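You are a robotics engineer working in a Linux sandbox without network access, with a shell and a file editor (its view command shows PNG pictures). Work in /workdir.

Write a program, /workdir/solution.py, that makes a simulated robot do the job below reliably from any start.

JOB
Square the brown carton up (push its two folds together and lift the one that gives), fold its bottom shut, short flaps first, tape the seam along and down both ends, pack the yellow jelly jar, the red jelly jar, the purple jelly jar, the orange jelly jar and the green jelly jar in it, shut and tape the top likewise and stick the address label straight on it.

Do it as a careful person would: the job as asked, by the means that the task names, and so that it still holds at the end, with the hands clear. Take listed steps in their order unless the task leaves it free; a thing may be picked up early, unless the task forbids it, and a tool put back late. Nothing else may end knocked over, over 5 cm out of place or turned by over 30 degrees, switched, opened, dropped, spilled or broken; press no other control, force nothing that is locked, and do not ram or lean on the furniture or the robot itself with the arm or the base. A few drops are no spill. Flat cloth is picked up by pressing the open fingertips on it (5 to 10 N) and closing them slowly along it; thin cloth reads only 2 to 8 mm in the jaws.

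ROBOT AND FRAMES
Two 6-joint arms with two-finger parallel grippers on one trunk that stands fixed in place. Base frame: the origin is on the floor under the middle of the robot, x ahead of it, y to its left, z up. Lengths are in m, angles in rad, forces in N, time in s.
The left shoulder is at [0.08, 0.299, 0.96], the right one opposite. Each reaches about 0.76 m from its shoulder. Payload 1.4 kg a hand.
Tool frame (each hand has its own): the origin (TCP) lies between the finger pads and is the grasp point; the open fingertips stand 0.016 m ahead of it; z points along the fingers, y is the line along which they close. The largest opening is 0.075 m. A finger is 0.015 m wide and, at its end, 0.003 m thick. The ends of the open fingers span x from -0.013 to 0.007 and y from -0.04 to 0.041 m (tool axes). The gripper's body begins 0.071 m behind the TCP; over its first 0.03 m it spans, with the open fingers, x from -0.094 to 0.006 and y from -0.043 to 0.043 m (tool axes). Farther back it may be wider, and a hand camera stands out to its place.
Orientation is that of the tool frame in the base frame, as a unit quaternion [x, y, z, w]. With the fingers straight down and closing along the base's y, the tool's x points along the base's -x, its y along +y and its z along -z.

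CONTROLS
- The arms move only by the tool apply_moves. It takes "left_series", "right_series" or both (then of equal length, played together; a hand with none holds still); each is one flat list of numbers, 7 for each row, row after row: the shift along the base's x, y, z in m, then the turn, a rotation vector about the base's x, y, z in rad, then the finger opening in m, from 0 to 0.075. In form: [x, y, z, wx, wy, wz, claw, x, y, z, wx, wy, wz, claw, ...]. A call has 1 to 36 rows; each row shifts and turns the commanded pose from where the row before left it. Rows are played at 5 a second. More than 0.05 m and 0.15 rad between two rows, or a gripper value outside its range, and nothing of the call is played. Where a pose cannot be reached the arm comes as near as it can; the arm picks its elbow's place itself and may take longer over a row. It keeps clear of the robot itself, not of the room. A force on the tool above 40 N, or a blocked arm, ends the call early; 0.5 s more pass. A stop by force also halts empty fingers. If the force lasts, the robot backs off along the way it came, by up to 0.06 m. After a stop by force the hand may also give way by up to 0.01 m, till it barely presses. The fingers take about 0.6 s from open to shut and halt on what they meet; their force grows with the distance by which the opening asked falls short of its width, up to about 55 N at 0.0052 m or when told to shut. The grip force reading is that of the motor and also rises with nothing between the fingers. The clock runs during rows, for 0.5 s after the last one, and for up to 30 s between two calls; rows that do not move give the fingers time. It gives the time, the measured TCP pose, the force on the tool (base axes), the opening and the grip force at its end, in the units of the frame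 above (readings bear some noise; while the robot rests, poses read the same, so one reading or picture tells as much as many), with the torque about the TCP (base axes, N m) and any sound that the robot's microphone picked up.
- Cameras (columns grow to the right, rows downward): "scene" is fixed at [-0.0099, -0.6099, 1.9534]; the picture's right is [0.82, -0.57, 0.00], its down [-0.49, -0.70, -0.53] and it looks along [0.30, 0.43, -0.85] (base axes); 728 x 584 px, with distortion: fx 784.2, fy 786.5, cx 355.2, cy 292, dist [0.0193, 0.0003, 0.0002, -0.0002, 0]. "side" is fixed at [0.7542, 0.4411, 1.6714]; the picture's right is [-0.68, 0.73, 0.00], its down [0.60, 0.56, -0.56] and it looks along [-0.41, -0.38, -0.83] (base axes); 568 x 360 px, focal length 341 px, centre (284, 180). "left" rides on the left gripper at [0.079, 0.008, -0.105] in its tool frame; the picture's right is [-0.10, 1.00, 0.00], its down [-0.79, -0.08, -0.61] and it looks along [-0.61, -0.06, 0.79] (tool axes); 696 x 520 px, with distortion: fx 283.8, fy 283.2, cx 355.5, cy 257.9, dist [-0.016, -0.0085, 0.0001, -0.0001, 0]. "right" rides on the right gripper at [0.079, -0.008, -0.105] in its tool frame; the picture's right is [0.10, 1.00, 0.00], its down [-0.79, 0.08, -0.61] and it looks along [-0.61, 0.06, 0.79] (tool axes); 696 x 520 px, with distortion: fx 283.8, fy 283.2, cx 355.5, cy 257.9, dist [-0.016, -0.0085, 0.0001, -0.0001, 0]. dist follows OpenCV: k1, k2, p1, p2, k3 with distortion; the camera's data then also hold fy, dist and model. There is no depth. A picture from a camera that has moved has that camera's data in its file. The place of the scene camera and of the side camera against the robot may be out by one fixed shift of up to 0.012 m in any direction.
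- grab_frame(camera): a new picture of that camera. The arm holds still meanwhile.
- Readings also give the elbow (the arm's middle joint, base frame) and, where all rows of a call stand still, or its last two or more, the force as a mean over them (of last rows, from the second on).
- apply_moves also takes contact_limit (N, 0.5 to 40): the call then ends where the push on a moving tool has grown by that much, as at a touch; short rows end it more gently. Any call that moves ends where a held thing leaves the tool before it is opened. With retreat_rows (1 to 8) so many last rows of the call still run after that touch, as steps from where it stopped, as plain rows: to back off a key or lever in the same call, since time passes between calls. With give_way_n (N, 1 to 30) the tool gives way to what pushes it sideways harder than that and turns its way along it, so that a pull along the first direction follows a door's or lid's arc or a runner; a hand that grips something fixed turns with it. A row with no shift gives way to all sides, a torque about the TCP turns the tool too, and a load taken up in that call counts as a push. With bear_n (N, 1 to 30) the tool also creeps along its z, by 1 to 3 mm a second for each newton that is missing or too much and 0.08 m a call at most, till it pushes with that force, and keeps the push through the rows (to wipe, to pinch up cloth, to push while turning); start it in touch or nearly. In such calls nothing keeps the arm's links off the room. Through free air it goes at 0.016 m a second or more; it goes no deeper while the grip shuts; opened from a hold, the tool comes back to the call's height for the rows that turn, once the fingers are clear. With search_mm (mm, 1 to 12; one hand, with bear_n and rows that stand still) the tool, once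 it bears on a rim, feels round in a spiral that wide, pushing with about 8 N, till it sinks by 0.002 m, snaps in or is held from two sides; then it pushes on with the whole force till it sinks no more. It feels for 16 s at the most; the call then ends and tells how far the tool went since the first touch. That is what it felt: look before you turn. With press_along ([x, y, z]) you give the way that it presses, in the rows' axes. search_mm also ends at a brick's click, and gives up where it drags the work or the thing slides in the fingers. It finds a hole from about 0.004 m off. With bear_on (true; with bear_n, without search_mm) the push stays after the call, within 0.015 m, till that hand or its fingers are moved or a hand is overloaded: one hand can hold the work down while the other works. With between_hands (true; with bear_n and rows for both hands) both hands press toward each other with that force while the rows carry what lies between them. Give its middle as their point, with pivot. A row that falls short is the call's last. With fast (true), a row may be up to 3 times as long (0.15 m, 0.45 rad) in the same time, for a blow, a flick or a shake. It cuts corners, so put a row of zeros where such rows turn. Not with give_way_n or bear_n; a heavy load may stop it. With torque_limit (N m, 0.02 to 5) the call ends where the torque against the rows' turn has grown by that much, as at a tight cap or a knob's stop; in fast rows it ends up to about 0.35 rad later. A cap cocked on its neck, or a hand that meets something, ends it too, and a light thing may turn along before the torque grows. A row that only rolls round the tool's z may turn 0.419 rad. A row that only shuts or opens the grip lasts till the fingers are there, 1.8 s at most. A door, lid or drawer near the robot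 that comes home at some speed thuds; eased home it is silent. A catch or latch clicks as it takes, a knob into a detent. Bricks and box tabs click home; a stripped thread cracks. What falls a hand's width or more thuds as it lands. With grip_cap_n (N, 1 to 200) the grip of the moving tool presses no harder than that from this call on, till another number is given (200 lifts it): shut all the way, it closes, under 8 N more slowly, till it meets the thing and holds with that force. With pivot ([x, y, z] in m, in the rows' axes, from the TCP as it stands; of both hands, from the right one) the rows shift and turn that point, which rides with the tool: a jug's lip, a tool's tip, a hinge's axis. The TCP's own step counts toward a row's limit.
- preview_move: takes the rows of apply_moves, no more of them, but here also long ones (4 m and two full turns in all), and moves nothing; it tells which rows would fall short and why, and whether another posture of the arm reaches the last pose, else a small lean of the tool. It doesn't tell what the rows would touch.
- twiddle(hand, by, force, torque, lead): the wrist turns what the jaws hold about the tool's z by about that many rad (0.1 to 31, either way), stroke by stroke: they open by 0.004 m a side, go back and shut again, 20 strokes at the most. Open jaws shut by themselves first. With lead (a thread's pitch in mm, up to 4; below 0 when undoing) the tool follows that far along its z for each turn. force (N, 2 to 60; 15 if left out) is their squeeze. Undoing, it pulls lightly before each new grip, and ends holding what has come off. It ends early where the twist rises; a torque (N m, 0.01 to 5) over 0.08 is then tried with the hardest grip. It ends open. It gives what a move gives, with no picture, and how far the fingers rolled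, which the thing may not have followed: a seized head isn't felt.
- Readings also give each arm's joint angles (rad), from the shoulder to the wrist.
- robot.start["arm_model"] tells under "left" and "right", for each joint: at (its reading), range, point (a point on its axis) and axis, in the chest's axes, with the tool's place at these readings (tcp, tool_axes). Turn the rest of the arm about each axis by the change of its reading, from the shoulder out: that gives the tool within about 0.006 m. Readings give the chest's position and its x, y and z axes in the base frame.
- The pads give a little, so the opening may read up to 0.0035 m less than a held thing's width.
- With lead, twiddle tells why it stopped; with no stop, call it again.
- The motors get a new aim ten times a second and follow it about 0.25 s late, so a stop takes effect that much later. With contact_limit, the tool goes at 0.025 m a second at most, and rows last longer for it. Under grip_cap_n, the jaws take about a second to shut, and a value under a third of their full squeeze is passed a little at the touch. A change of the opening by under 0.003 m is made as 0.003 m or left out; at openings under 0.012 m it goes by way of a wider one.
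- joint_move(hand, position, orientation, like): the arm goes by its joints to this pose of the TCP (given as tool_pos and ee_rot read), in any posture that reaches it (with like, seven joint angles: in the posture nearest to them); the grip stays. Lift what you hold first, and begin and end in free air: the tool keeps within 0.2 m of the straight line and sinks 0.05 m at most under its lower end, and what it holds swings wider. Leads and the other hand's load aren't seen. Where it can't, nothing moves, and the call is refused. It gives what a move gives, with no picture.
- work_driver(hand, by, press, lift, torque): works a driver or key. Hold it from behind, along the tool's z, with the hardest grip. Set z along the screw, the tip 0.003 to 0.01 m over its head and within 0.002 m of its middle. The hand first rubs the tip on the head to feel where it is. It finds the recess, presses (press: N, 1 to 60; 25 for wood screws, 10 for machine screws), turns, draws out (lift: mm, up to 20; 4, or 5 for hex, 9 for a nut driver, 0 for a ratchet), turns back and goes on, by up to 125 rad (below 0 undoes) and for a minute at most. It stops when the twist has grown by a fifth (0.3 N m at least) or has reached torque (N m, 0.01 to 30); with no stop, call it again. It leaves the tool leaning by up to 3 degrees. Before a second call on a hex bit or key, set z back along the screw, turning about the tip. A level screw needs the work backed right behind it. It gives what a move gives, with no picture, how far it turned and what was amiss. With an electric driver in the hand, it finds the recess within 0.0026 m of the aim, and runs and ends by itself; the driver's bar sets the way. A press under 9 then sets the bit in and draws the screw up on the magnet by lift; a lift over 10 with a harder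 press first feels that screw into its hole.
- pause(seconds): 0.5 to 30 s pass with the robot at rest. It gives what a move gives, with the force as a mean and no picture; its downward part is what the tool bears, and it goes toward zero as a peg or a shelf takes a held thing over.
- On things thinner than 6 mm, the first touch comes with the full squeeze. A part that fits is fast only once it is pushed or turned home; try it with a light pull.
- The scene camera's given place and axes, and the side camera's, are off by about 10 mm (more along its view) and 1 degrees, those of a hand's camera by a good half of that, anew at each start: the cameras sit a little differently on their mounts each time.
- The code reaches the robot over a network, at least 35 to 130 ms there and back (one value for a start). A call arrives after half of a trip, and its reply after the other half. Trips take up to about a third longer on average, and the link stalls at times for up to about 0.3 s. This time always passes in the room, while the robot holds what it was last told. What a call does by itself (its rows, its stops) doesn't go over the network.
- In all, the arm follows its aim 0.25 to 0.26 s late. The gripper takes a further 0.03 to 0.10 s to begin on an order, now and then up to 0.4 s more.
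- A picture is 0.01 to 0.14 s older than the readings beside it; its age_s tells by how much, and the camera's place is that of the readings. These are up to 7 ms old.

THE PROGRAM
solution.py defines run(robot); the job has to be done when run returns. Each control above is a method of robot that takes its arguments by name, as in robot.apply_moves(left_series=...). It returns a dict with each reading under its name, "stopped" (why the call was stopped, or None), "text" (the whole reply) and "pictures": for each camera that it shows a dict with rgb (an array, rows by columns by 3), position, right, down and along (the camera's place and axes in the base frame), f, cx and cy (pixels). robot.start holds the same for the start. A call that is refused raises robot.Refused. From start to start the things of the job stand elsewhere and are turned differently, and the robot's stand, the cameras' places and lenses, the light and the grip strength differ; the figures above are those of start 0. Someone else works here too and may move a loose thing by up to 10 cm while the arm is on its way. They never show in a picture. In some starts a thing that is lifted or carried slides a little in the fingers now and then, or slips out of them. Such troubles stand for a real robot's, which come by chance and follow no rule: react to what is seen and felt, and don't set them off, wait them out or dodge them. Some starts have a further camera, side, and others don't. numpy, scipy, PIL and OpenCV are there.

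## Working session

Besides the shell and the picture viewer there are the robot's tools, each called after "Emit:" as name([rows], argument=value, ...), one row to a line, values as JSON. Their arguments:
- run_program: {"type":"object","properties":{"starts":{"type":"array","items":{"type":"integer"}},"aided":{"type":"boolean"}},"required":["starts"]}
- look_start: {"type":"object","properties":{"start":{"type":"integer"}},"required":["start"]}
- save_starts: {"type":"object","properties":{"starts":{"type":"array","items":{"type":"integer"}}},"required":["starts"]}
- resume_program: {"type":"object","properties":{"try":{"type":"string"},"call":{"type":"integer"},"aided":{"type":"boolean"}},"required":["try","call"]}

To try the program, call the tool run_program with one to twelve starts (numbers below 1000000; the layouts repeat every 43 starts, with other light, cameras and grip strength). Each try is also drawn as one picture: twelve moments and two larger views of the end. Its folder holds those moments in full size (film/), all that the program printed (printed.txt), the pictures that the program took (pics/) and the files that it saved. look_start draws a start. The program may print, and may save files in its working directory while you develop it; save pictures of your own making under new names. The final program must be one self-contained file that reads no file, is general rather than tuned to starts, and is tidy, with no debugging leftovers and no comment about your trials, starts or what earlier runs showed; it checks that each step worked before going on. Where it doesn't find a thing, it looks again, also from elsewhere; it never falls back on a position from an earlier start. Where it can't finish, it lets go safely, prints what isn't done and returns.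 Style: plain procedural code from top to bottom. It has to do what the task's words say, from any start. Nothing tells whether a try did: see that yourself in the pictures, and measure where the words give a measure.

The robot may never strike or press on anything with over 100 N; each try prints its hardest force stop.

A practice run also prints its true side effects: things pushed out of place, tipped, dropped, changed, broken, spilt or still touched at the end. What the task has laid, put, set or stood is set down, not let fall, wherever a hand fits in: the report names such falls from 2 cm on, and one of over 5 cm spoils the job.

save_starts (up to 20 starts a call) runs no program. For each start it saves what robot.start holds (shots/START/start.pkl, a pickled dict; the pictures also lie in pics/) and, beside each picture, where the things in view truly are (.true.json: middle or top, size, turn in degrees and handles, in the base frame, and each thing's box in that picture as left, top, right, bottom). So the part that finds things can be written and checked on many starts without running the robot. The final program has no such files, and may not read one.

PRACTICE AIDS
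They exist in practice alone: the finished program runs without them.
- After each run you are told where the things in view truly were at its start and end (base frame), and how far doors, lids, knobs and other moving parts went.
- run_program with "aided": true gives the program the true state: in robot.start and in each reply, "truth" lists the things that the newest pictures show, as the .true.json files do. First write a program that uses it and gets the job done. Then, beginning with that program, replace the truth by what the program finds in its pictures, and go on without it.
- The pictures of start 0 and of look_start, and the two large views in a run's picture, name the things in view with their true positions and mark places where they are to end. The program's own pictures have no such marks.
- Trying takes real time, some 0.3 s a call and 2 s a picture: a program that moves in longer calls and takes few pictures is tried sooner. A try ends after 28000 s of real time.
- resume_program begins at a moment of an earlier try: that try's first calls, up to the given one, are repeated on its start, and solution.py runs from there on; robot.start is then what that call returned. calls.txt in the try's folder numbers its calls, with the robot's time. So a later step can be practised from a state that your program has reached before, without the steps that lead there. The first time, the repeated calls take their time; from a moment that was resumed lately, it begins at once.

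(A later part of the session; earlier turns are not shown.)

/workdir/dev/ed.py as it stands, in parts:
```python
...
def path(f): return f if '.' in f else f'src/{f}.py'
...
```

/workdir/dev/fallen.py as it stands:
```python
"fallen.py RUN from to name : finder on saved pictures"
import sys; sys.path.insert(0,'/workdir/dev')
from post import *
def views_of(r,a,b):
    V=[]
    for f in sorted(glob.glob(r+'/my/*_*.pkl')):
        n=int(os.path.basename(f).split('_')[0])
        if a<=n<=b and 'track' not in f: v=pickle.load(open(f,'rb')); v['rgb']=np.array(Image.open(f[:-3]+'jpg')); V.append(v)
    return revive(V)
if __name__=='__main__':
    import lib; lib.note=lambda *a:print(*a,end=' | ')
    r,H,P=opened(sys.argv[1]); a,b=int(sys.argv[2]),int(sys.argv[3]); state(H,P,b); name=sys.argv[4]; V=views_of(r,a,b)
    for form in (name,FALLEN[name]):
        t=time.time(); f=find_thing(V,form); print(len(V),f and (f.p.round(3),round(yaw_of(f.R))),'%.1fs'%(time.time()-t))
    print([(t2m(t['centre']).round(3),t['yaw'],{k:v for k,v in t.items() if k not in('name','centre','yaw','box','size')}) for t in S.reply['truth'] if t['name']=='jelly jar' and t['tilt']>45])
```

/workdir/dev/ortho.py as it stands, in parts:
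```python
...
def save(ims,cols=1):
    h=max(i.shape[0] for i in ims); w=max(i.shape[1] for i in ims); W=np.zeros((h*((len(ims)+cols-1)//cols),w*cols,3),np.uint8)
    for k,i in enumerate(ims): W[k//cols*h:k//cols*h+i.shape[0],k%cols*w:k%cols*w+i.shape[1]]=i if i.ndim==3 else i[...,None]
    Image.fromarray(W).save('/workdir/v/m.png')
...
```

View /workdir/v/m.png

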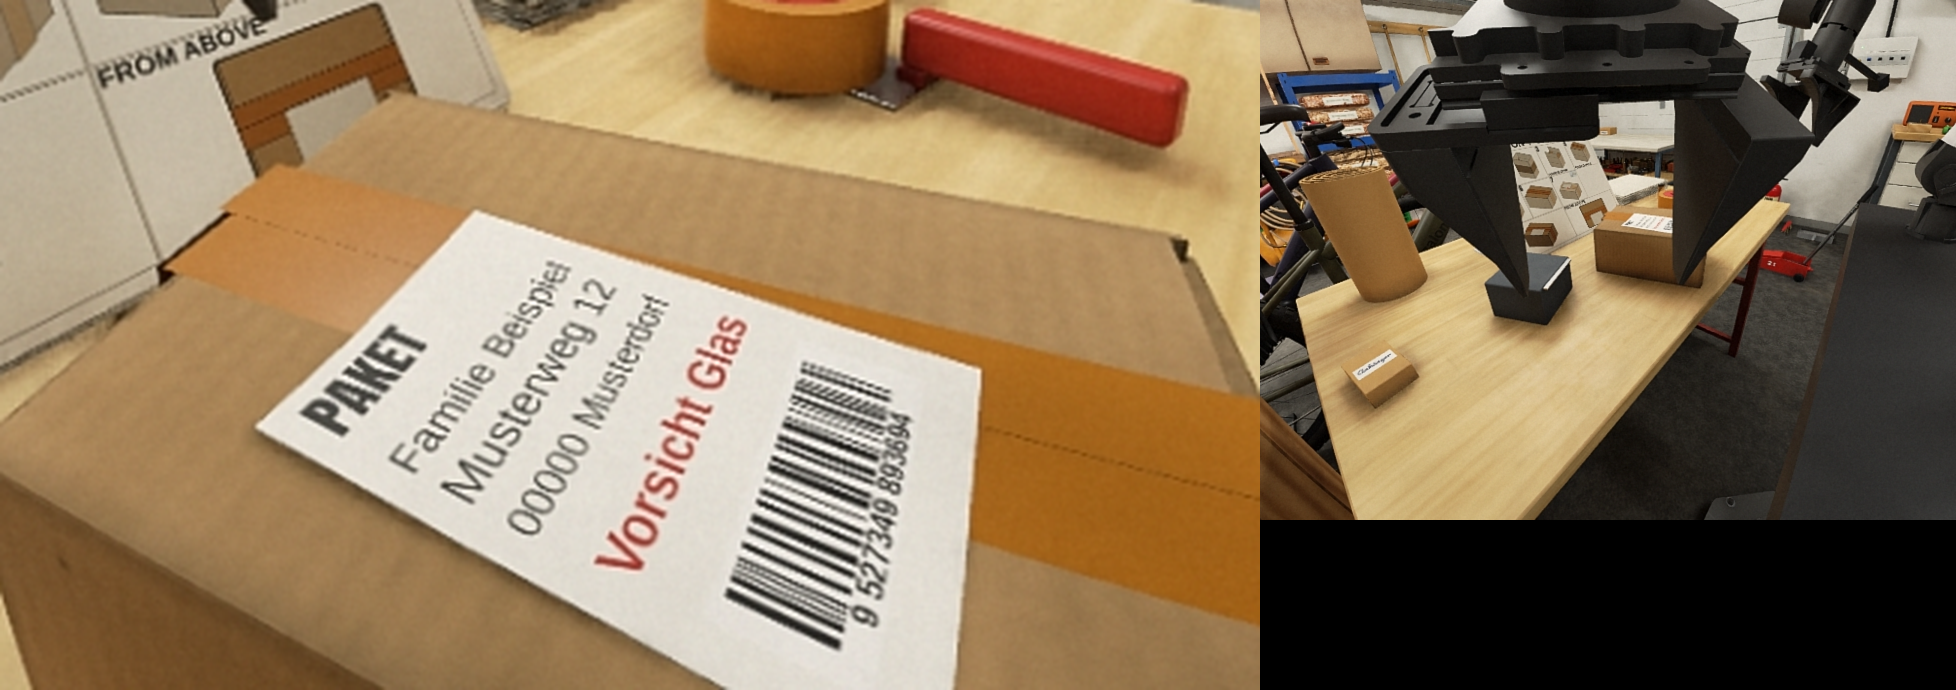

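```bash
cd /workdir; python3 - <<'E'
from PIL import Image, ImageDraw
import glob,os
num=lambda f:int(os.path.basename(f).split('_')[0])
M=Image.new('RGB',(480*4,360*3))
for r,s in enumerate((2007,2006,2011)):
    fs=sorted(glob.glob(f'runs/143_start{s}/pics/*_left.png'),key=num)
    rs=sorted(glob.glob(f'runs/143_start{s}/pics/*_right.png'),key=num)
    for c,f in enumerate(fs[-5:-2]+[rs[-2]]):
        t=Image.open(f).convert('RGB').resize((480,360),Image.LANCZOS); ImageDraw.Draw(t).text((5,5),f'{s} '+os.path.basename(f),fill=(255,0,0)); M.paste(t,(c*480,r*360))
M.save('v/m.png')
E
sed -n 2717,2790p solution.py; cat runs/143_start2007/printed.txt
```

```text
            bend_long_flaps()
        else:
            fold_near_flap()
        shut_far_flap()
        unfold(LEFT, NEAR_FLAP, *NEAR_TOUCH)
    shut_near_flap()


def shut_and_tape():
    if RIGHT in S.untaped:
        put_gun_back()
        fold_shut()
        tape_right_half()
        S.untaped.remove(RIGHT)
        lift_off(LEFT)
        rest(LEFT)
    if LEFT in S.untaped:
        tape_left_half()
        S.untaped.remove(LEFT)
        rest(RIGHT)
    put_gun_back()
    rest(RIGHT)
    expect(flaps=[90] * 4)
    see_carton(0.005, 2, 2)
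    S.untaped = {hand for hand in HANDS if tape_missing(hand)}
    if S.untaped:
        raise Trouble("the tape does not cover the seam")


def turn_over():
    if S.box.under < 45:
        push_away()
        tip_over()
    if S.box.stance == LYING:
        stand_up()
        let_go_of_flap(RIGHT)
    if S.box.under < 45:
        raise Trouble("the carton is still upside down")
    S.untaped, S.tape_holds, S.bent = set(HANDS), False, np.zeros(4)
    expect(flaps=[0] * 4, skew=90)
    rest(RIGHT)


def stick_label():
    if not (S.grip[LEFT] or S.label_on):
        if S.attempt:
            S.things.pop("feeder", None)
            seek(LABEL)
        push_away()
        push_to_the_left()
        turn_for_label()
        make_room_for_label()
        take_label()
    if not S.label_on:
        lay_label()
    wipe_label()


STEPS = [("finding the things", survey), ("squaring the carton up", square_carton), ("shutting and taping the bottom", shut_and_tape),
         ("turning the carton over", turn_over), *[(f"packing the {name} jar", pack_jar, name) for name in JARS],
         ("shutting and taping the top", shut_and_tape), ("sticking the label on", stick_label)]


def run(robot):
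    begin(robot)
    for done, (title, *step) in enumerate(STEPS):
        try:
            persist(*step)
        except Trouble:
            print("Not done: " + ", ".join(title for title, *_ in STEPS[done:]))
            return
    print("The carton is packed, taped and labelled.")
The carton is packed, taped and labelled.
```

View /workdir/v/m.png

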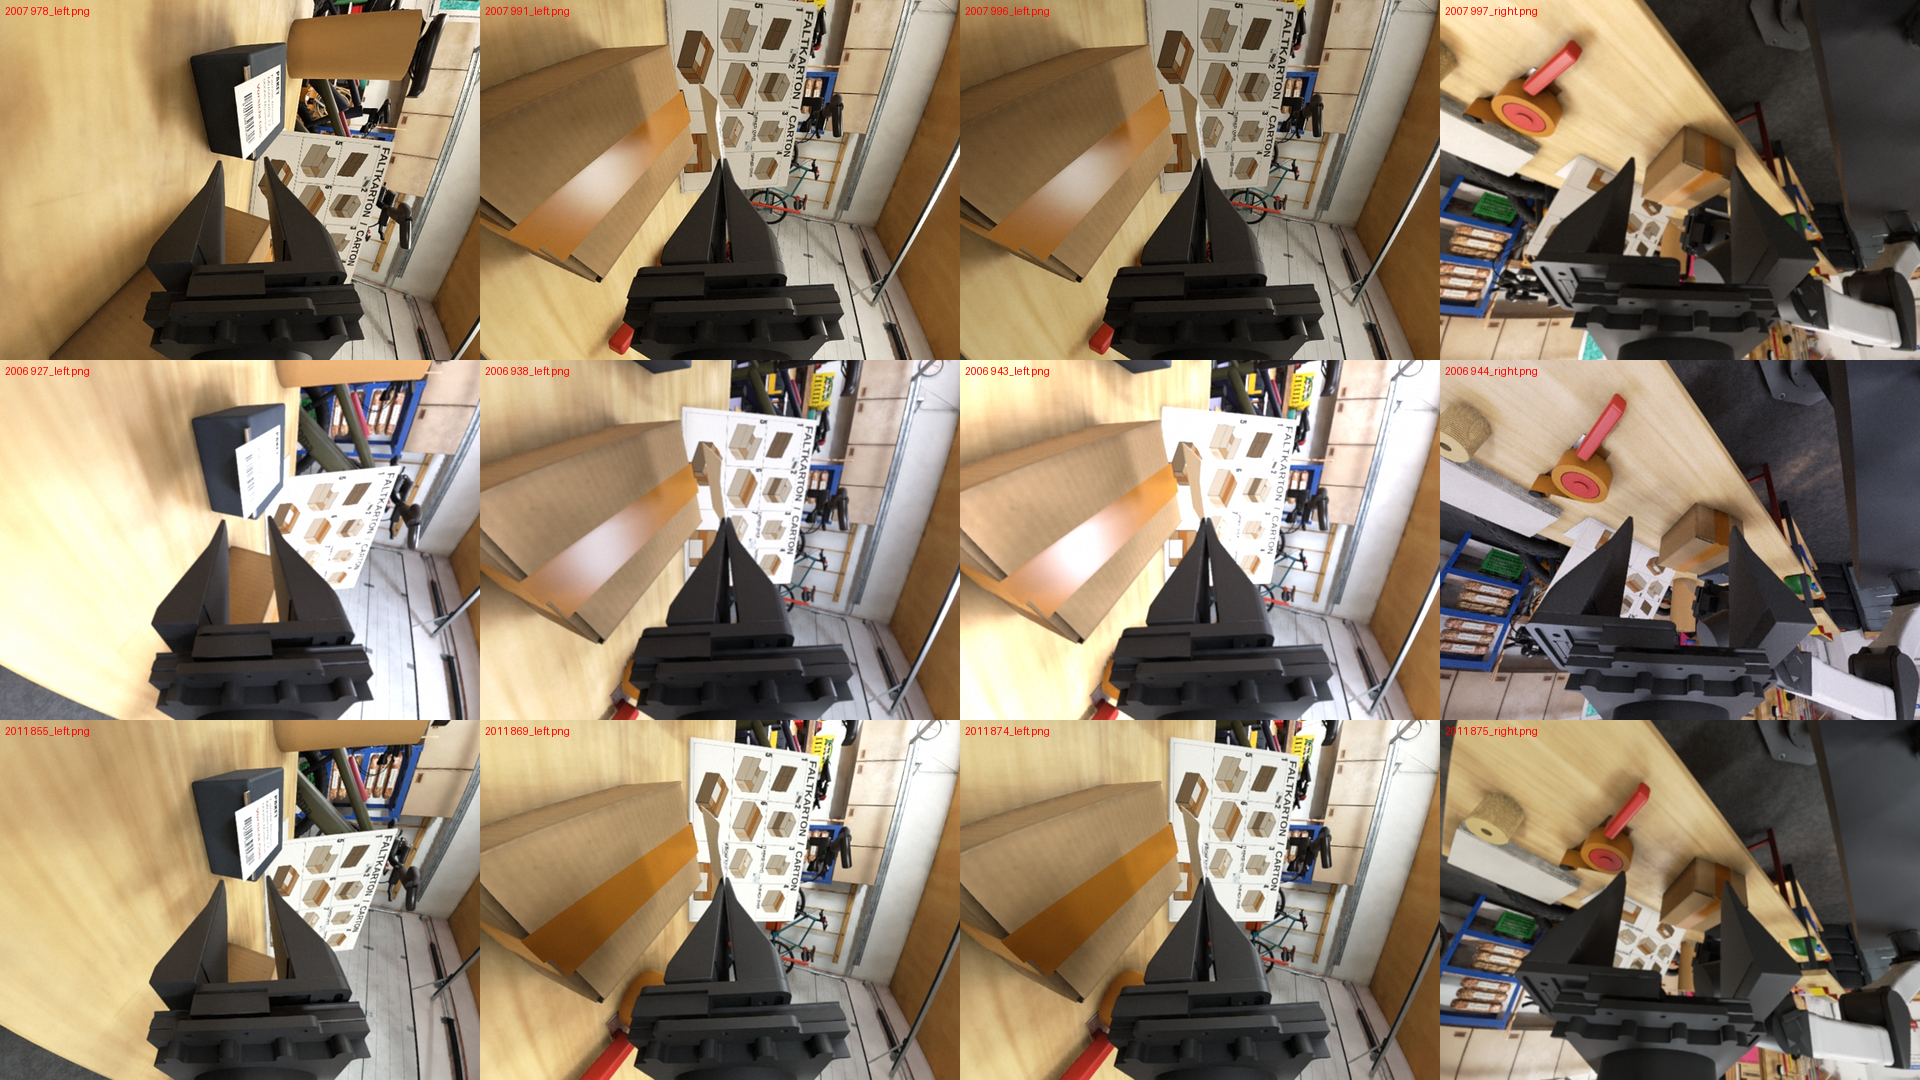

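```bash
cd /workdir; ls runs | sed 's/_start.*//' | sort -n | uniq -c | tail -20; tail -12 runs/142_start*/printed.txt | cut -c1-260 | head -70; ls dev; df -h . | tail -1
```

```text
      1 121
      1 122
      3 123
     10 124
     12 125
     12 126
     12 127
     12 129
     12 130
     12 133
     12 134
     12 135
      8 136
     12 137
     12 138
     12 139
      1 140
      1 141
     12 142
     12 143
__pycache__
allq.py
ba.py
ba3.py
blk.py
cam.py
chk1.py
close.py
close2.py
data.py
depth.py
dry.py
ed.py
exp1.py
fallen.py
fit.py
flapscan.py
folds.py
gauge.py
geo.py
grips.py
gunk.py
ho.py
jars.py
kin.py
kp.py
labels.py
layouts.py
lib.py
lib0.py
lids.py
mont.py
mont_end.py
mont_jars.py
mont_jars2.py
mont_lab.py
mont_walls.py
moved.py
ortho.py
post.py
prof.py
quick.py
resid.py
retrack.py
search1.py
search2.py
search3.py
search4.py
search5.py
search6.py
search7.py
sol.sh
solo.sh
steps.sh
straddles.py
strips.py
t.py
t1.py
t2.py
t3.py
t4.py
t5.py
t6.py
test_fallen.py
unused.py
/dev/vda        252G  7.5G   74G  10% /tail: option used in invalid context -- 1
```

```bash
cd /workdir; for d in runs/142_start*; do echo $d; tail -n 4 $d/printed.txt | cut -c1-300; done | head -64; head -30 dev/labels.py; ls runs/142_start*/pics | wc -l; cat dev/sol.sh dev/solo.sh; ls src
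```

```text
runs/142_start378
square carton: the tape gun has been moved
runs/142_start382
runs/142_start384
pack jar: a move was stopped (stopped in row 5 (left hand): the held thing left the tool; the commanded pose is now the measured one)
pack jar: the orange jar is no longer between the fingers
runs/142_start387
runs/142_start389
runs/142_start391
runs/142_start394
runs/142_start397
runs/142_start400
runs/142_start403
pack jar: a move was stopped (stopped in row 5 (left hand): the held thing left the tool; the commanded pose is now the measured one)
runs/142_start406
pack jar: a move was stopped (stopped in row 5 (left hand): the held thing left the tool; the commanded pose is now the measured one)
runs/142_start409
shut and tape: a flap did not fold
pack jar: a move was stopped (stopped in row 5 (left hand): the held thing left the tool; the commanded pose is now the measured one)
"labels.py : label finder on the saved surveys"
import sys; sys.path.insert(0,'/workdir/dev')
from fallen import *
import lib; lib.note=lambda *a:None
def load(r):
    f='/tmp/sv_'+os.path.basename(r)+'.pkl'
    rr,H,P=opened(os.path.basename(r))
    T=[t for k in sorted(P) if k<45 for t in P[k][-2].get('truth',[])] if isinstance(P,dict) else []
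    return rr,H,P,T
if __name__=='__main__':
    for r in sorted(sum((glob.glob(f'/workdir/runs/{a}*') for a in sys.argv[1:]),[])):
        if not os.path.exists(r+'/my/003_left.pkl'): continue
        rr,H,P=opened(os.path.basename(r)); state(H,P,41)
        T=[]
        for k in sorted(P):
            if k<45: state(H,P,k); T+=S.reply.get('truth',[])
        state(H,P,42)
        lab=[t for t in T if t['name']=='address label' and 'centre' in t][0]
        V=[place_view(v) for v in views_of(rr,0,37) if v['hand'] in HANDS]
        M=np.array([t.p for n,t in S.things.items() if n in JARS]); J=np.array([t['centre'] for t in T if t['name']=='jelly jar' and 'centre' in t])
        Pj=J[cdist(M[:,:2],J[:,:2]).argmin(1)]; a,b=Pj-Pj.mean(0),M-M.mean(0); A=rot_z(np.arctan2(np.cross(a,b)[:,2].sum(),(a*b)[:,:2].sum()))
        true=A@(vec(*lab['centre'])-Pj.mean(0))+M.mean(0)+0.0325*EZ; ty=lab['yaw']+90+yaw_of(A)
        S.things={k:v for k,v in S.things.items() if k==GUN}
        t0=time.time(); f=find_thing(V,LABEL)
        print(os.path.basename(r)[:3],os.path.basename(r)[9:],f and (round(f.score,2),((f.p-true)@f.R*1000).round().astype(int).tolist(),round(yaw_of(f.R)-ty,1)),'%.0fs'%(time.time()-t0),flush=True)
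0
#!/bin/bash
# sol.sh 'body lines' : writes a dev solution.py
{ echo "import sys; sys.path.insert(0,'/workdir/dev')"; echo "from lib import *"; echo "@main"; echo "def run(robot):"; echo "$1" | sed 's/^/    /'; } > /workdir/solution.py
#!/bin/bash
# single-file version with the logging harness
cd /workdir
{ cat src/*.py; echo; echo; grep -v '^for _f in sorted' dev/lib.py; printf '\n@main\ndef run(robot):\n    job(robot)\n'; } > solution.py
python3 - <<'P'
s=open('/workdir/solution.py').read().replace("if not k and sys._getframe(1).f_code.co_filename.startswith('/workdir/src'):","if not k:")
open('/workdir/solution.py','w').write(s)
P
a_base.py
b_motion.py
c_room.py
d_carton.py
e_see.py
f_find.py
g_plan.py
h_look.py
i_open.py
j_close.py
k_carry.py
l_tape.py
m_turn.py
n_jars.py
o_label.py
p_job.pyls: cannot access 'runs/142_start*/pics': No such file or directory
```

```bash
cd /workdir; sed -n 972,1022p runs/143_start2007/calls.txt | tr '\n' ';'; echo; grep -n "^def approach" -A32 solution.py; grep -n "^def see_thing" -A40 solution.py; grep -n "^def see_carton(" -A45 solution.py; grep -n "LABEL_HALF\|LABEL_EDGES\|FEEDER" solution.py | cut -c1-220; cat dev/lib.py | head -120
```

```text
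972 1381.6 s apply_moves;973 1382.5 s apply_moves;974 1387.6 s apply_moves;975 1388.5 s apply_moves;976 1391.9 s apply_moves;977 1393.3 s apply_moves;978 1396.4 s apply_moves;979 1397.6 s apply_moves;980 1400.5 s apply_moves;981 1403.1 s apply_moves;982 1404.2 s apply_moves;983 1405.6 s apply_moves;984 1407.3 s apply_moves;985 1411.0 s apply_moves;986 1412.1 s pause;987 1412.1 s grab_frame;988 1415.8 s apply_moves;989 1416.8 s pause;990 1416.9 s grab_frame;991 1416.9 s grab_frame;992 1417.0 s grab_frame;
1884:def approach(hand, name, grip_on, back):
1885-    """Brings the open hand before a thing, which may have been moved meanwhile, and gives the pose for gripping it."""
1886-    if name not in S.things:
1887-        seek(name)
1888-    for _ in range(4):
1889-        travel(hand, backed(grip_on(S.things[name]), back))
1890-        if see_thing(name, hand):
1891-            S.taken_from[name], goal = S.things[name], grip_on(S.things[name])
1892-            if np.linalg.norm(rotvec(goal[1] @ S.aim[hand][1].T)) > 0.25:
1893-                travel(hand, backed(goal, back))
1894-            return goal
1895-    raise Trouble(f"the {called(name)} does not keep its place")
1896-
1897-
1898-def close(hand):
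1899-    move(hand, *[pose(hand, claw=0.0)] * 3)
1900-
1901-
1902-def set_down(hand, p, R, claw):
1903-    """Lowers the held thing till it stands, and opens the hand."""
1904-    move(hand, bring(hand, p + 0.012 * EZ, R), speed=0.08)
1905-    settle(hand, within=0.002, most=4)
1906-    move(hand, bring(hand, p - 0.002 * EZ, R), speed=0.03)
1907-    S.things[S.grip[hand].name] = thing(S.grip[hand].name, p, R)
1908-    unhold(hand)
1909-    move(hand, *[S.aim[hand]] * 2, *[pose(hand, claw=claw)] * 3)
1910-
1911-
1912-# ---------------------------------------------------------------- taping
1913-
1914-GUN_GRIPS = {RIGHT: (vec(-0.196, 0.0335, 0.003), pointing(0, 30)), LEFT: (vec(-0.239, 0.0335, 0.005), tool_axes(rot_y(rad(10)) @ EZ, EX))}
1915-HANDOVER_AXES = rot_z(rad(46)) @ rot_y(rad(20)) @ rot_x(rad(89))
1916-HANDOVER = vec(0.32, 0.14, 1.182) - HANDOVER_AXES @ (-0.22, 0.0335, 0), HANDOVER_AXES
1867:def see_thing(name, hand):
1868-    """Looks at a thing from close by; tells if it is where it was thought to be."""
1869-    old = S.things.pop(name)
1870-    found = find_thing([look(hand), look(SCENE)], name, old)
1871-    if not found:
1872-        seek(name)
1873-        return False
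1874-    S.things[name] = found
1875-    return np.linalg.norm(found.p - old.p) + 0.15 * np.linalg.norm(rotvec(found.R @ old.R.T)) < 0.015
1876-
1877-
1878-def has_moved(name, hand):
1879-    old, views = S.things[name].p, [look(hand), look(SCENE)]
1880-    score, p, _ = fit_thing(views, name, old, 0)
1881-    return score + max(lid_bonus(views, name, p), 0) < 0.4 or np.linalg.norm((p - old)[:2]) > 0.01
1882-
1883-
1884-def approach(hand, name, grip_on, back):
1885-    """Brings the open hand before a thing, which may have been moved meanwhile, and gives the pose for gripping it."""
1886-    if name not in S.things:
1887-        seek(name)
1888-    for _ in range(4):
1889-        travel(hand, backed(grip_on(S.things[name]), back))
1890-        if see_thing(name, hand):
1891-            S.taken_from[name], goal = S.things[name], grip_on(S.things[name])
1892-            if np.linalg.norm(rotvec(goal[1] @ S.aim[hand][1].T)) > 0.25:
1893-                travel(hand, backed(goal, back))
1894-            return goal
1895-    raise Trouble(f"the {called(name)} does not keep its place")
1896-
1897-
1898-def close(hand):
1899-    move(hand, *[pose(hand, claw=0.0)] * 3)
1900-
1901-
1902-def set_down(hand, p, R, claw):
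1903-    """Lowers the held thing till it stands, and opens the hand."""
1904-    move(hand, bring(hand, p + 0.012 * EZ, R), speed=0.08)
1905-    settle(hand, within=0.002, most=4)
1906-    move(hand, bring(hand, p - 0.002 * EZ, R), speed=0.03)
1907-    S.things[S.grip[hand].name] = thing(S.grip[hand].name, p, R)
1243:def see_carton(place=0.008, yaw=3, skew=0, flaps=0, cameras=CAMERAS):
1244-    """Brings what is known of the carton up to date; tells how far it is from where it was thought to be."""
1245-    def moved():
1246-        return np.linalg.norm(box.middle - S.box.middle) + 0.1 * abs(rad(box.yaw - S.box.yaw))
1247-
1248-    expect(table=S.table)
1249-    S.views = [look(c) for c in cameras]
1250-    box, score = follow_carton(S.views, S.box, place, yaw, skew, flaps)
1251-    if score < 0.42:
1252-        S.views = [look(c) for c in CAMERAS]
1253-        box, score = max([(box, score)] + [follow_carton(S.views, guess, 0.05, 15, 2 * skew, 2 * np.asarray(flaps))
1254-                                           for guess in [S.box, *other_stances(S.box)]], key=lambda fit: fit[1])
1255-    if score < (0.33 if moved() < 0.025 else 0.42):
1256-        raise Trouble("the carton is not to be seen")
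1257-    distance, S.box = moved(), box
1258-    return distance
1259-
1260-
1261-def expect(**changes):
1262-    """Notes what a step should have done to the carton."""
1263-    box = S.box
1264-    S.box = carton(**{**dict(x=box.middle[0], y=box.middle[1], table=box.table, yaw=box.yaw, skew=box.skew, flaps=box.flaps,
1265-                             stance=box.stance, under=box.under), **changes})
1266-
1267-
1268-# ---------------------------------------------------------------- squaring the carton up
1269-# The lying carton's level frame: origin on the table at the near end of the right wall's lower crease, x into the carton, y to the left.
1270-
1271-TABLE_EDGE = 0.335
1272-LIP, PIN, PUSHER, FOLD_ARC, OVERBEND, SPRUNG_BACK = -FLAP, 0.09, -0.0635, 0.145, 110, 43
1273-WORKING_PLACES = [(0.42, 0.025, -118), (0.412, 0.015, -117), (0.405, 0.005, -115), (0.4, -0.005, -113)]
1274-SQUARING_PLACES = [(0.395, -0.02, -110), (0.39, -0.035, -107)]
1275-# Standing the carton up: the shares of the way, of a detour and of the tilt, and the gap under it.
1276-SWING = [(0, 0, 1, 0.003), (0.1, 0.5, 0.85, 0.03), (0.4, 1, 0.55, 0.035), (0.8, 1, 0.2, 0.035), (1, 1, 0, 0.03), (1, 0, 0, 0.012), (1, 0, 0, -0.001)]
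1277-
1278-
1279-def ground(box):
1280-    axes = rot_z(rad(box.yaw + 90))
1281-    return frame(vec(*box.boxes[6][0][:2], box.table) - axes @ vec(WALL / 2, HALF_LENGTH, 0), axes)
1282-
1283-
1284-def lying(floor, skew):
1285-    middle = floor.middle + floor.axes[:, 1] * (HALF_LENGTH - HALF_WIDTH * np.cos(rad(skew)))
1286-    return carton(*middle[:2], floor.middle[2], yaw_of(floor.axes) - 90, skew, [0] * 4, LYING, 0)
1287-
1288-
947:JAR_RADIUS, JAR_HEIGHT, LABEL_HALF = 0.025, 0.065, vec(0.057, 0.038, 0)
948:LABEL_EDGES, FEEDER = box_edges([(0 * EZ, np.eye(3), LABEL_HALF)]), (vec(0.029, 0, -0.038), np.eye(3), vec(0.055, 0.059, 0.037))
958:FEEDER_RIM = np.vstack([patch(-0.025, 0.075, 0.042, 0.056), patch(-0.025, 0.075, -0.056, -0.042), patch(0.062, 0.078, -0.042, 0.042)])
980:KINDS[LABEL] = kind(0.075, [LABEL_EDGES, box_edges([FEEDER], 3)], [FEEDER], 0.075,
981:                    {"white": [weighted(patch(-0.055, 0.055, -0.036, 0.036), 0.4), weighted(FEEDER_RIM, -0.2)], "dark": [weighted(FEEDER_RIM, 0.2)],
982:                     "edge": [weighted(LABEL_EDGES[0], 0.6), weighted(FEEDER_RIM, -0.4)]}, np.arange(-70, 71, 2), (0.01, 0.01, 0.002, 3),
983:                    [(0.006 * d, 0) for d in (EX, -EX, EY, -EY)] + [(FEEDER[0] - rot_z(rad(a)) @ FEEDER[0], a) for a in (-90, 90)])
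987:    overhang = [(0 * EZ, np.eye(3), LABEL_HALF + 0.003)] * (name == LABEL)
2528:    return agreement([look(camera) for camera in CAMERAS], outline_at(label.p, label.R, [LABEL_EDGES], [FEEDER]), 3) > 0.5
2539:        return on(frame(label.p, label.R), (0.014 - LABEL_HALF[0], 0, 0), pointing(0, tilt, -90), 0.03)
# dev harness: production parts + logging, resume, cached calibration
import inspect,glob,os,json,pickle,sys,hashlib,time
for _f in sorted(glob.glob('/workdir/src/*.py')): exec(compile(open(_f).read(),_f,'exec'))
from PIL import Image
np.set_printoptions(precision=3,suppress=True,linewidth=200)
L,R_=LEFT,RIGHT
class D: n=0; hist={}; tag=''; quiet=False
def log(*a):
    with open('log.txt','a') as f: print(*a,file=f)
def force(hand): return np.array(S.reply.get(hand + "_mean force", S.reply[hand + "_ft_force"]))
def truth(name): return [t for t in S.reply.get('truth',[]) if t['name']==name]
def t2m(p): return S.t2m[0]@vec(*p)+S.t2m[1]
def tsum():
    o={''.join(w[0] for w in t['name'].split()[2:4]):t['now'] for t in S.reply.get('truth',[]) if 'now' in t}
    return ' '.join(f'{k}{v:.0f}' for k,v in sorted(o.items()) if k not in('bw','lw') and (abs(v)>2 or k=='rw'))
def cerr(b):
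    "model minus truth: middle (mm, carton axes), yaw, skew, true tilt"
    t=truth('brown carton')
    if not t or not hasattr(S,'t2m') or 'centre' not in t[0]: return None
    c=t2m(t[0]['centre']); k=min((6,9),key=lambda k:np.linalg.norm(b.boxes[k][0]-c))
    w={x['name'].split()[2]:x['now'] for x in S.reply['truth'] if x['name'].endswith(' wall')}
    sk=w.get('right',w.get('left',180-w.get('back',180-b.skew))); sk=sk if k==6 and (b.skew-90)*(sk-90)>-50 or b.skew<60 else 180-sk if b.under>45 else sk
    dy=(b.yaw-t[0]['yaw']-np.degrees(rotvec(S.t2m[0])[2])+90)%180-90; A=rot_z(-rad(dy))@b.axes
    mid=c+(1 if k==6 else -1)*A@vec(HALF_WIDTH*np.cos(rad(sk)),HALF_WIDTH*np.sin(rad(sk))+CARD/2,0)+A[:,2]*WALL/2
    return np.r_[(b.middle-mid)@b.axes*1000,dy,b.skew-sk,t[0]['tilt']]
def terr(b):
    e=cerr(b)
    return '' if e is None else f"err{e[:3].round().astype(int)} y{e[3]:.1f} s{e[4]:.0f} t{e[5]:.0f}".replace('[ ','[')
def herr(name,p,R):
    "model minus truth (mm, thing axes)"
    if not hasattr(S,'t2m'): return ''
    f=lambda x:str((x*1000).round().astype(int)).replace('[ ','[')
    if name==GUN:
        t=truth('red tape gun')
        if not t or 'handles' not in t[0]: return ''
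        a,b=(vec(-.1383,.0499,0)-(t2m(t[0]['centre'])-p)@R),(vec(-.232,.033,0)-(t2m(t[0]['handles'][0])-p)@R)
        return 'h'+f(b)+'r'+f(b+(a-b)*2.5)
    t=truth('address label' if name==LABEL else 'jelly jar'); c=p+R@vec(0,0,0.0325*(name!=LABEL))
    return f(min(((c-t2m(x['centre']))@R for x in t if 'centre' in x),key=np.linalg.norm,default=0*EZ))
def snap():
    D.hist[D.n]=pickle.dumps({k:v for k,v in vars(S).items() if k not in('robot','reply','views','points','doubt')})
    with open('hist.pkl','ab') as f: pickle.dump((D.n,D.hist[D.n]),f)
_call,_play,_look=call,play,look
def call(name,**a):
    if name=='grab_frame' and S.swaying: call('pause',seconds=0.5)
    snap(); r=_call(name,**a); D.n+=1
    if r.get('stopped'): log(f'#{D.n}',name,str(r['stopped'])[:150])
    if name=='grab_frame':
        p=r['pictures'][a['camera']]; os.makedirs('my',exist_ok=True); Image.fromarray(p['rgb']).save(f"my/{D.n:03d}_{a['camera']}.jpg",quality=93,subsampling=0)
    return r
def show(hs,tag=''):
    r=S.reply; out=f"#{D.n} [{r['time_s']:.0f}] {tag} "
    for h in hs:
        p,R=where(h); c,Rc=S.aim[h][:2]
        out+=f"{h[0].upper()}{p} e{((p-c)*1000).round().astype(int)} r{np.degrees(np.linalg.norm(rotvec(R@Rc.T))):.0f} F{np.round(force(h)).astype(int)} o{opening(h)*1000:.0f} g{r[h+'_gripper_force']:.0f} "
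    if r['stopped']: out+=' STOP '+str(r['stopped'])[:80]
    for k in r:
        if 'reach' in k or 'leant' in k or 'sound' in k or 'hear' in k: out+=f' {k[:60] if 'leant' in k else k[:24]}:{str(r[k])[:90]}'
    log(' '.join(out.split()).replace('[ ','['))
def caller(): return [f.function for f in inspect.stack(0)[2:] if f.function not in('move','move_both','push_with','shift','steer','<listcomp>')][0][:12]
def play(rows):
    try: _play(rows)
    finally:
        pickle.dump((D.n,S.command,{k:v for k,v in S.reply.items() if k!='pictures'},caller()),open('replies.pkl','ab'))
        if not D.quiet or S.reply['stopped'] or any('reach' in k or 'leant' in k for k in S.reply): show(rows,caller())
def note(*a): log(f'{D.n}:',' '.join(' '.join(str(x.round(1) if isinstance(x,np.ndarray) and abs(x).max()>1 else x) for x in a).split()).replace('np.float64',''))
def look(hand,picture=None):
    v=_look(hand,picture)
    v['file']=os.path.abspath(f'my/{D.n:03d}_{hand}')
    if picture is None: pickle.dump({k:x for k,x in v.items() if k not in('rgb','smooth','free')},open(f"my/{D.n:03d}_{hand}.pkl",'wb'))
    return v
grab=look
def revive(V):
    S.held=getattr(S,'held',{h:balls() for h in HANDS})
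    for i,v in enumerate(V):
        v['smooth']=cv2.GaussianBlur(v['rgb'].astype(np.float32),(0,0),0.7); v.setdefault('claw',0.075)
        if 'other arm' in v: v['arms']=v['other arm']
        if 'arms' not in v:
            o=V[i^1] if len(V)==20 else None; v['arms']=arm_balls(o['hand'],o['joints']+S.errors[o['hand']][:6],0.075) if o else balls()
        v['free']=free_pixels(v)
    return V
def lean(V): return [{k:x for k,x in v.items() if k not in('smooth','free')} for v in V]
_follow=follow_carton
def follow_carton(views,box,*spread):
    t0=time.time(); b,sc=_follow(views,box,*spread)
    pickle.dump(([v['file'] for v in views],box,spread,b,S.reply.get('truth',[]),getattr(S,'t2m',None)),open(f'my/{D.n:03d}_track.pkl','wb'))
    note(f'see {sc:.2f} ({b.middle[0]:.3f},{b.middle[1]:.3f}) t{(b.table-S.table)*1000:.0f} y{b.yaw:.0f} s{b.skew:.0f}',b.flaps.round().astype(int),'|',terr(b),tsum())
    return b,sc
_calibrate=calibrate
def calibrate():
    f=S.cache
    if os.path.exists(f) and type(S.robot).__name__=='Fake':
        e,_,_,V=pickle.load(open(f,'rb')); S.errors.update(e); S.aim={h:(*where(h),WIDE,NO_PUSH) for h in HANDS}; return revive(V)
    return _calibrate()
def init(robot,src=None,n=None):
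    begin(robot); D.n=0; D.hist={}; D.quiet=True
    if src:
        src=glob.glob(f'/workdir/runs/{src}*')[0]; f=open(src+'/hist.pkl','rb')
        try:
            while 1: k,v=pickle.load(f); D.hist[k]=v
        except EOFError: pass
        with open('hist.pkl','wb') as g:
            for k in D.hist:
                if k<n: pickle.dump((k,D.hist[k]),g)
        vars(S).update(pickle.loads(D.hist[n])); S.trim={h:v.copy() for h,v in S.trim.items()}; D.n=n; S.grip=getattr(S,'grip',{h:None for h in HANDS}); return
    fresh(robot); survey()
def fresh(robot):
    key=hashlib.md5(repr([robot.start['left_tool_pos'],robot.start['right_tool_pos'],robot.start['pictures']['left']['f']]).encode()).hexdigest()[:8]
    S.cache=f'/workdir/cache/{key}.pkl'; log(os.getcwd(),key)
_survey=survey
def survey():
    T0=S.robot.start.get('truth',[]); n0=note; sc=[]; globals()['note']=lambda *a:sc.append(a[1])
    try: _survey()
    finally: globals()['note']=n0; note('survey',*sc,np.degrees(S.errors[LEFT][:6]).round().astype(int),np.degrees(S.errors[RIGHT][:6]).round().astype(int))
    P=np.array([t['centre'] for t in T0 if t['name'] in('jelly jar','address label') and 'centre' in t])
    if len(P)>2:
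        M=np.array([t.p+EZ*0.032*(n!=LABEL) for n,t in S.things.items() if n!=GUN]); Q=M[cdist(P,M).argmin(1)]
        a,b=P-P.mean(0),Q-Q.mean(0); A=rot_z(np.arctan2(np.cross(a,b)[:,2].sum(),(a*b)[:,:2].sum())); S.t2m=(A,Q.mean(0)-A@P.mean(0)); note('t2m resid',(np.linalg.norm(P@A.T+S.t2m[1]-Q,axis=1)*1000).round())
STEPS[0]=(STEPS[0][0],survey)
def print(*a,**k):
```

```bash
cd /workdir; sed -n 120,260p dev/lib.py | cut -c1-330; cat src/o_label.py | sed -n 1,20p; sed -n 940,1075p solution.py
```

```text
def print(*a,**k):
    import builtins,traceback
    if not k and sys._getframe(1).f_code.co_filename.startswith('/workdir/src'):
        e=sys.exc_info(); log(f'{D.n}: TROUBLE' if e[1] else f'{D.n}:',*a,' < '.join(f'{f.name}:{f.lineno}' for f in traceback.extract_tb(e[2])[::-1]) if e[1] else '')
    builtins.print(*a,**k)
def job(robot,first=0,last=99):
    if first==0: begin(robot); D.n=0; D.hist={}; D.quiet=True; fresh(robot)
    for k,(title,*step) in list(enumerate(STEPS))[first:last]: note('STEP',k,title,round(S.reply['time_s']),round(time.time()-T00)); persist(*step)
    note('ALL DONE')
T00=time.time()
def tip(p,R,off=(0,0,0.016)): return np.array(p)-R@np.array(off)
T=0.7345
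def main(f):
    def run(robot):
        try: f(robot)
        except BaseException:
            import traceback; e=sys.exc_info(); log('FAIL',repr(e[1])[:300],' < '.join(f'{f.name}:{f.lineno}' for f in traceback.extract_tb(e[2])[::-1]))
        finally: snap(); log('end',D.n,round(S.reply['time_s']))
    return run
def why(hand,ws,boxes=(),others=balls()):
    "per waypoint: reserve(joint) and least gaps in mm (ball index)"
    o=[]
    for w in ws:
        q,st=motor_angles(hand,*w[:2]); m=np.minimum(q-JOINT_LOW,JOINT_HIGH-q); g=pose_balls(hand,w); s=f'r{reserve(hand,*w[:2]):.2f}j{m.argmin() if m.min()<8*st else "S"}'
        for n,a in (('T',([slab(S.table)],balls())),('R',(ROBOT_BOXES,balls())),('B',(boxes,balls())),('O',([],others))):
            d=gaps(g,*a)
            if d.min()<0.02: k=(d/np.minimum(0.4*g[:,3],0.01)).argmin(); s+=f' {n}{d[k]*1000:.0f}#{k}'
        o.append(s)
    return ' | '.join(o)


# ---------------------------------------------------------------- the label

LABEL_YAW, LABEL_LANE, FAR_END, FREE_LENGTH, ASIDE = -166, -0.027, -0.057, 0.1, 0.4
LABEL_PLACE = 0.49, -0.04, -160


def turn_for_label():
    """Pushes the near wall by its left end, so that the carton turns till the left hand can lay the label along it."""
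    see_carton(0.005, 2)
    for _ in range(3):
        pivot = S.box.middle + 0.085 * S.box.axes[:, 0]
        if S.box.yaw > LABEL_YAW + 9:
            middle = pivot + rot_z(rad(LABEL_YAW - S.box.yaw)) @ (S.box.middle - pivot)
            push_carton(LEFT, vec(-0.085, -HALF_WIDTH - CARD, -0.03), EY, ACROSS_FLAT, 0.0, middle, LABEL_YAW)


def make_room_for_label():
    """Pushes the carton to the right while the left hand would meet it on taking the label."""
# A jar's origin is in its foot; a fallen one's is in its middle, with x toward the lid.
# The label's origin is in its middle, with x toward the feeder's back.
GUN, LABEL, JARS = "tape gun", "address label", ("yellow", "red", "purple", "orange", "green")
FALLEN = {name: "fallen " + name for name in JARS}
ON_EDGE = {form: rot_y(-rad(pitch)) @ rot_x(rad(roll))
           for form, roll, pitch in (("gun on its roll", -90, 22), ("gun over the table's edge", -90, 34), ("gun on its roller", 90, 7))}
ROLL, HANDLE = vec(-0.102, 0.0596, 0), (vec(-0.226, 0.0335, 0), np.eye(3), vec(0.063, 0.009, 0.0145))
JAR_RADIUS, JAR_HEIGHT, LABEL_HALF = 0.025, 0.065, vec(0.057, 0.038, 0)
LABEL_EDGES, FEEDER = box_edges([(0 * EZ, np.eye(3), LABEL_HALF)]), (vec(0.029, 0, -0.038), np.eye(3), vec(0.055, 0.059, 0.037))


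def kind(height, edges, boxes, layer, patterns, yaws, spread, nudges=()):
    """How a thing lies on the table, its edges and body, and the colours that it shows from above at the layer's height."""
    return SimpleNamespace(height=height, edges=edges, boxes=boxes, layer=layer, patterns=patterns, yaws=yaws, spread=spread, nudges=nudges)


JAR_EDGES = [circle(EZ * JAR_HEIGHT, 0.0234), circle(EZ * 0.0525, 0.0234), circle(EZ * 0.002, 0.0245)]
JAR_BODY = drum(EZ * JAR_HEIGHT / 2, 0.024, JAR_HEIGHT / 2)
FEEDER_RIM = np.vstack([patch(-0.025, 0.075, 0.042, 0.056), patch(-0.025, 0.075, -0.056, -0.042), patch(0.062, 0.078, -0.042, 0.042)])
KINDS = {name: kind(0, JAR_EDGES, JAR_BODY, 0.064,
                    {name: [weighted(ring(0, 0, 0, 0.023), 0.8), weighted(ring(0, 0, 0.028, 0.038), -0.55)],
                     "edge": [weighted(ring(0, 0, 0.021, 0.026), 0.6), weighted(ring(0, 0, 0, 0.016), -0.6)]}, [0], (0.005, 0.005, 0.001, 0.01))
         for name in JARS}
ON_ITS_SIDE = outline_at(-JAR_HEIGHT / 2 * EX, rot_y(np.pi / 2), JAR_EDGES, JAR_BODY)
KINDS.update({FALLEN[name]: kind(JAR_RADIUS, [ON_ITS_SIDE[:2]], ON_ITS_SIDE[2], JAR_RADIUS,
                                 {name: [weighted(patch(-0.032, 0.032, -0.024, 0.024), 1), weighted(ring(0, 0, 0.045, 0.055), -0.6)]},
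                                 np.arange(0, 180, 15), (0.006, 0.006, 0.001, 10), [(0 * EX, a) for a in range(30, 360, 30)]) for name in JARS})
GUN_EDGES = [box_edges([HANDLE], 3)] + [circle(middle + s * 0.025 * EZ, r, n) for s in (-1, 1)
                                        for middle, r, n in ((ROLL, 0.053, 36), (ROLL, 0.0366, 24), (0 * EZ, 0.011, 12))]
GUN_BODY = [HANDLE] + drum(ROLL, 0.053, 0.025) + drum(0 * EZ, 0.011, 0.025)
KINDS[GUN] = kind(0.029, GUN_EDGES, GUN_BODY, 0.05,
                  {"red": [weighted(ring(*ROLL[:2], 0, 0.034), 0.5), weighted(ring(*ROLL[:2], 0.04, 0.05), -0.4),
                           weighted(patch(-0.28, -0.17, 0.024, 0.042), 0.5), weighted(patch(-0.28, -0.17, -0.001, 0.011), -0.2),
                           weighted(patch(-0.28, -0.17, 0.055, 0.067), -0.2)]}, np.arange(-60, 61, 2), (0.01, 0.01, 0.002, 3),
                  [(ROLL - rot_z(rad(a)) @ ROLL, a) for a in (-8, -4, 4, 8)])
KINDS.update({form: kind(0.055, [edgewise[:2]], edgewise[2], 0.05,
                         {"orange": [weighted(patch(-0.05, 0.05, -0.022, 0.022), 0.6), weighted(ring(0, 0, 0.07, 0.08), -0.4)],
                          "red": [weighted(patch(-0.17, -0.07, -0.012, 0.012), 0.6)]}, np.arange(0, 360, 5), (0.01, 0.01, 0.004, 5),
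                         [(0 * EX, a) for a in (-12, -6, 6, 12)] + [(0.008 * d, 0) for d in (EX, -EX, EY, -EY)])
              for form, R in ON_EDGE.items() for edgewise in [outline_at(-R @ ROLL, R, GUN_EDGES, GUN_BODY)]})
KINDS[LABEL] = kind(0.075, [LABEL_EDGES, box_edges([FEEDER], 3)], [FEEDER], 0.075,
                    {"white": [weighted(patch(-0.055, 0.055, -0.036, 0.036), 0.4), weighted(FEEDER_RIM, -0.2)], "dark": [weighted(FEEDER_RIM, 0.2)],
                     "edge": [weighted(LABEL_EDGES[0], 0.6), weighted(FEEDER_RIM, -0.4)]}, np.arange(-70, 71, 2), (0.01, 0.01, 0.002, 3),
                    [(0.006 * d, 0) for d in (EX, -EX, EY, -EY)] + [(FEEDER[0] - rot_z(rad(a)) @ FEEDER[0], a) for a in (-90, 90)])


def thing(name, p, R, score=0):
    overhang = [(0 * EZ, np.eye(3), LABEL_HALF + 0.003)] * (name == LABEL)
    return SimpleNamespace(p=p, R=R, score=score, boxes=boxes_at(p, R, KINDS[name].boxes + overhang))


def thing_outline(name, p, R):
    points, ways, boxes = outline_at(p, R, KINDS[name].edges, KINDS[name].boxes)
    return points, ways, boxes + (S.box.boxes if S.box and S.box.skew > 10 else [])


def lid_bonus(views, name, p):
    """A little for a lid at this place that has the jar's colour; much below zero if it has another jar's colour or place."""
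    if room_round(p, thing_boxes(name)) < -0.02:
        return -1
    shares = {jar: colour_layer(views, (p + ring(0, 0, 0, 0.018) + JAR_HEIGHT * EZ)[None], jar).mean() for jar in JARS}
    lead = shares.pop(name) - max(shares.values())
    return min(0.15 * lead, 1.5 * (lead + 0.1))


def fit_thing(views, name, p, yaw):
    """How well the thing fits the pictures near this place, and where it does so best."""
    sort = KINDS[name]
    x, score = fit_edges(views, lambda v: thing_outline(name, v[:3], rot_z(rad(v[3]))), [*p[:2], S.table + sort.height, yaw], sort.spread)
    return score, x[:3], x[3]


def likely_places(views, name, near, height):
    """Where the thing's colours show best at that height over the table."""
    sort, points = KINDS[name], window(near, S.table + height)
    layers = [colour_layer(views, points, what) if what in COLOURS else edge_layer(views, points) for what in sort.patterns]
    vacant = gaps(np.dstack([points[..., :2], points[..., 2] * 0 + S.table + 0.03, points[..., 2] * 0]), thing_boxes(name)) > 0.004
    pattern = [np.vstack(rows) for rows in sort.patterns.values()]
    return best_matches([layer * vacant * (points[..., 0] < BACK + 0.05) for layer in layers], points, pattern, sort.yaws, 30)


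def find_thing(views, name, last=None):
    """The thing where it stands on the table, or None; glare may hide its top's colour, so its side and its last place are tried too."""
    def fit(p, yaw, rough):
        score, p, yaw = fit_thing(views, name, p, yaw)
        return score + (name in JARS and lid_bonus(views, name, p)) + 0.5 * (rough - 0.4), p, yaw, rough

    sort = KINDS[name]
    peaks = likely_places(views, name, last and last.p, sort.layer)
    fits = [fit(peak[:2], *peak[2:]) for peak in peaks[:5]] + ([fit(last.p, yaw_of(last.R), 0.6 if name in JARS else 0.35)] if last else [])
    if not last and max(f[0] for f in fits) < 0.7:
        fits += [fit(peak[:2], *peak[2:]) for peak in [*peaks[5:], *likely_places(views, name, None, sort.layer / 2)[:8]]]
    _, p, yaw, rough = best = max(fits, key=lambda f: f[0])
    score, p, yaw, _ = max([best] + [fit(p + rot_z(rad(yaw)) @ by, yaw + a, rough) for by, a in sort.nudges], key=lambda f: f[0])
    if last and name in FALLEN.values():
        yaw += 180 * ((rot_z(rad(yaw))[:, 0] @ last.R[:, 0]) < 0)
    return thing(name, p, rot_z(rad(yaw)), score) if score - 0.5 * max(rough - 0.4, 0) > 0.45 else None


def carton_outline(box):
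    return *box_edges(box.boxes), box.boxes


def numbers(box):
    return vec(*box.middle[:2], box.table, box.yaw, box.skew, *box.flaps)


def remade(box, x):
    return carton(*x[:5], x[5:], box.stance, box.under)


def fit_carton(views, box, spread):
    x, score = fit_edges(views, lambda v: carton_outline(remade(box, v)), numbers(box), spread)
    return remade(box, x), score


def find_flat_carton(views, table, table_spread):
    edges, _, boxes = carton_outline(carton(0, 0, 0, 0, 2, [0] * 4, LYING, 0))
    lines = edges[~hidden(edges, EZ, boxes)]
    pattern = [np.vstack([weighted(lines, 1), weighted(np.vstack([lines + 0.009 * c for c in CORNERS[::2]]), -1)]),
               weighted(patch(-0.185, 0.185, -0.125, 0.125), 0.6)]
    points = window(None, table + 0.009)
    layers = [edge_layer(views, points), colour_layer(views, points, "brown")]
    fits = [fit_carton(views, carton(x, y, table, yaw, 2, [0] * 4, LYING, 0), [0.01, 0.01, table_spread, 2] + [0.1] * 5)
            for x, y, yaw, _ in best_matches(layers, points, pattern, np.arange(-150, -29, 1.5), 3)]
    box, score = max(fits, key=lambda fit: fit[1])
    return box if score > 0.45 else None


def place_scene_camera(view):
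    """Learns the fixed camera's errors from the edges of the things that the hands' cameras have found."""
    parts = [carton_outline(S.box)] + [thing_outline(name, t.p, t.R) for name, t in S.things.items()]
    points, ways, boxes = np.vstack([p[0] for p in parts]), np.vstack([p[1] for p in parts]), [b for p in parts for b in p[2]]
    shown = ~hidden(points, view["place"], boxes)
    points, ways, middle = points[shown] - view["place"], ways[shown], S.box.middle - view["place"]
```

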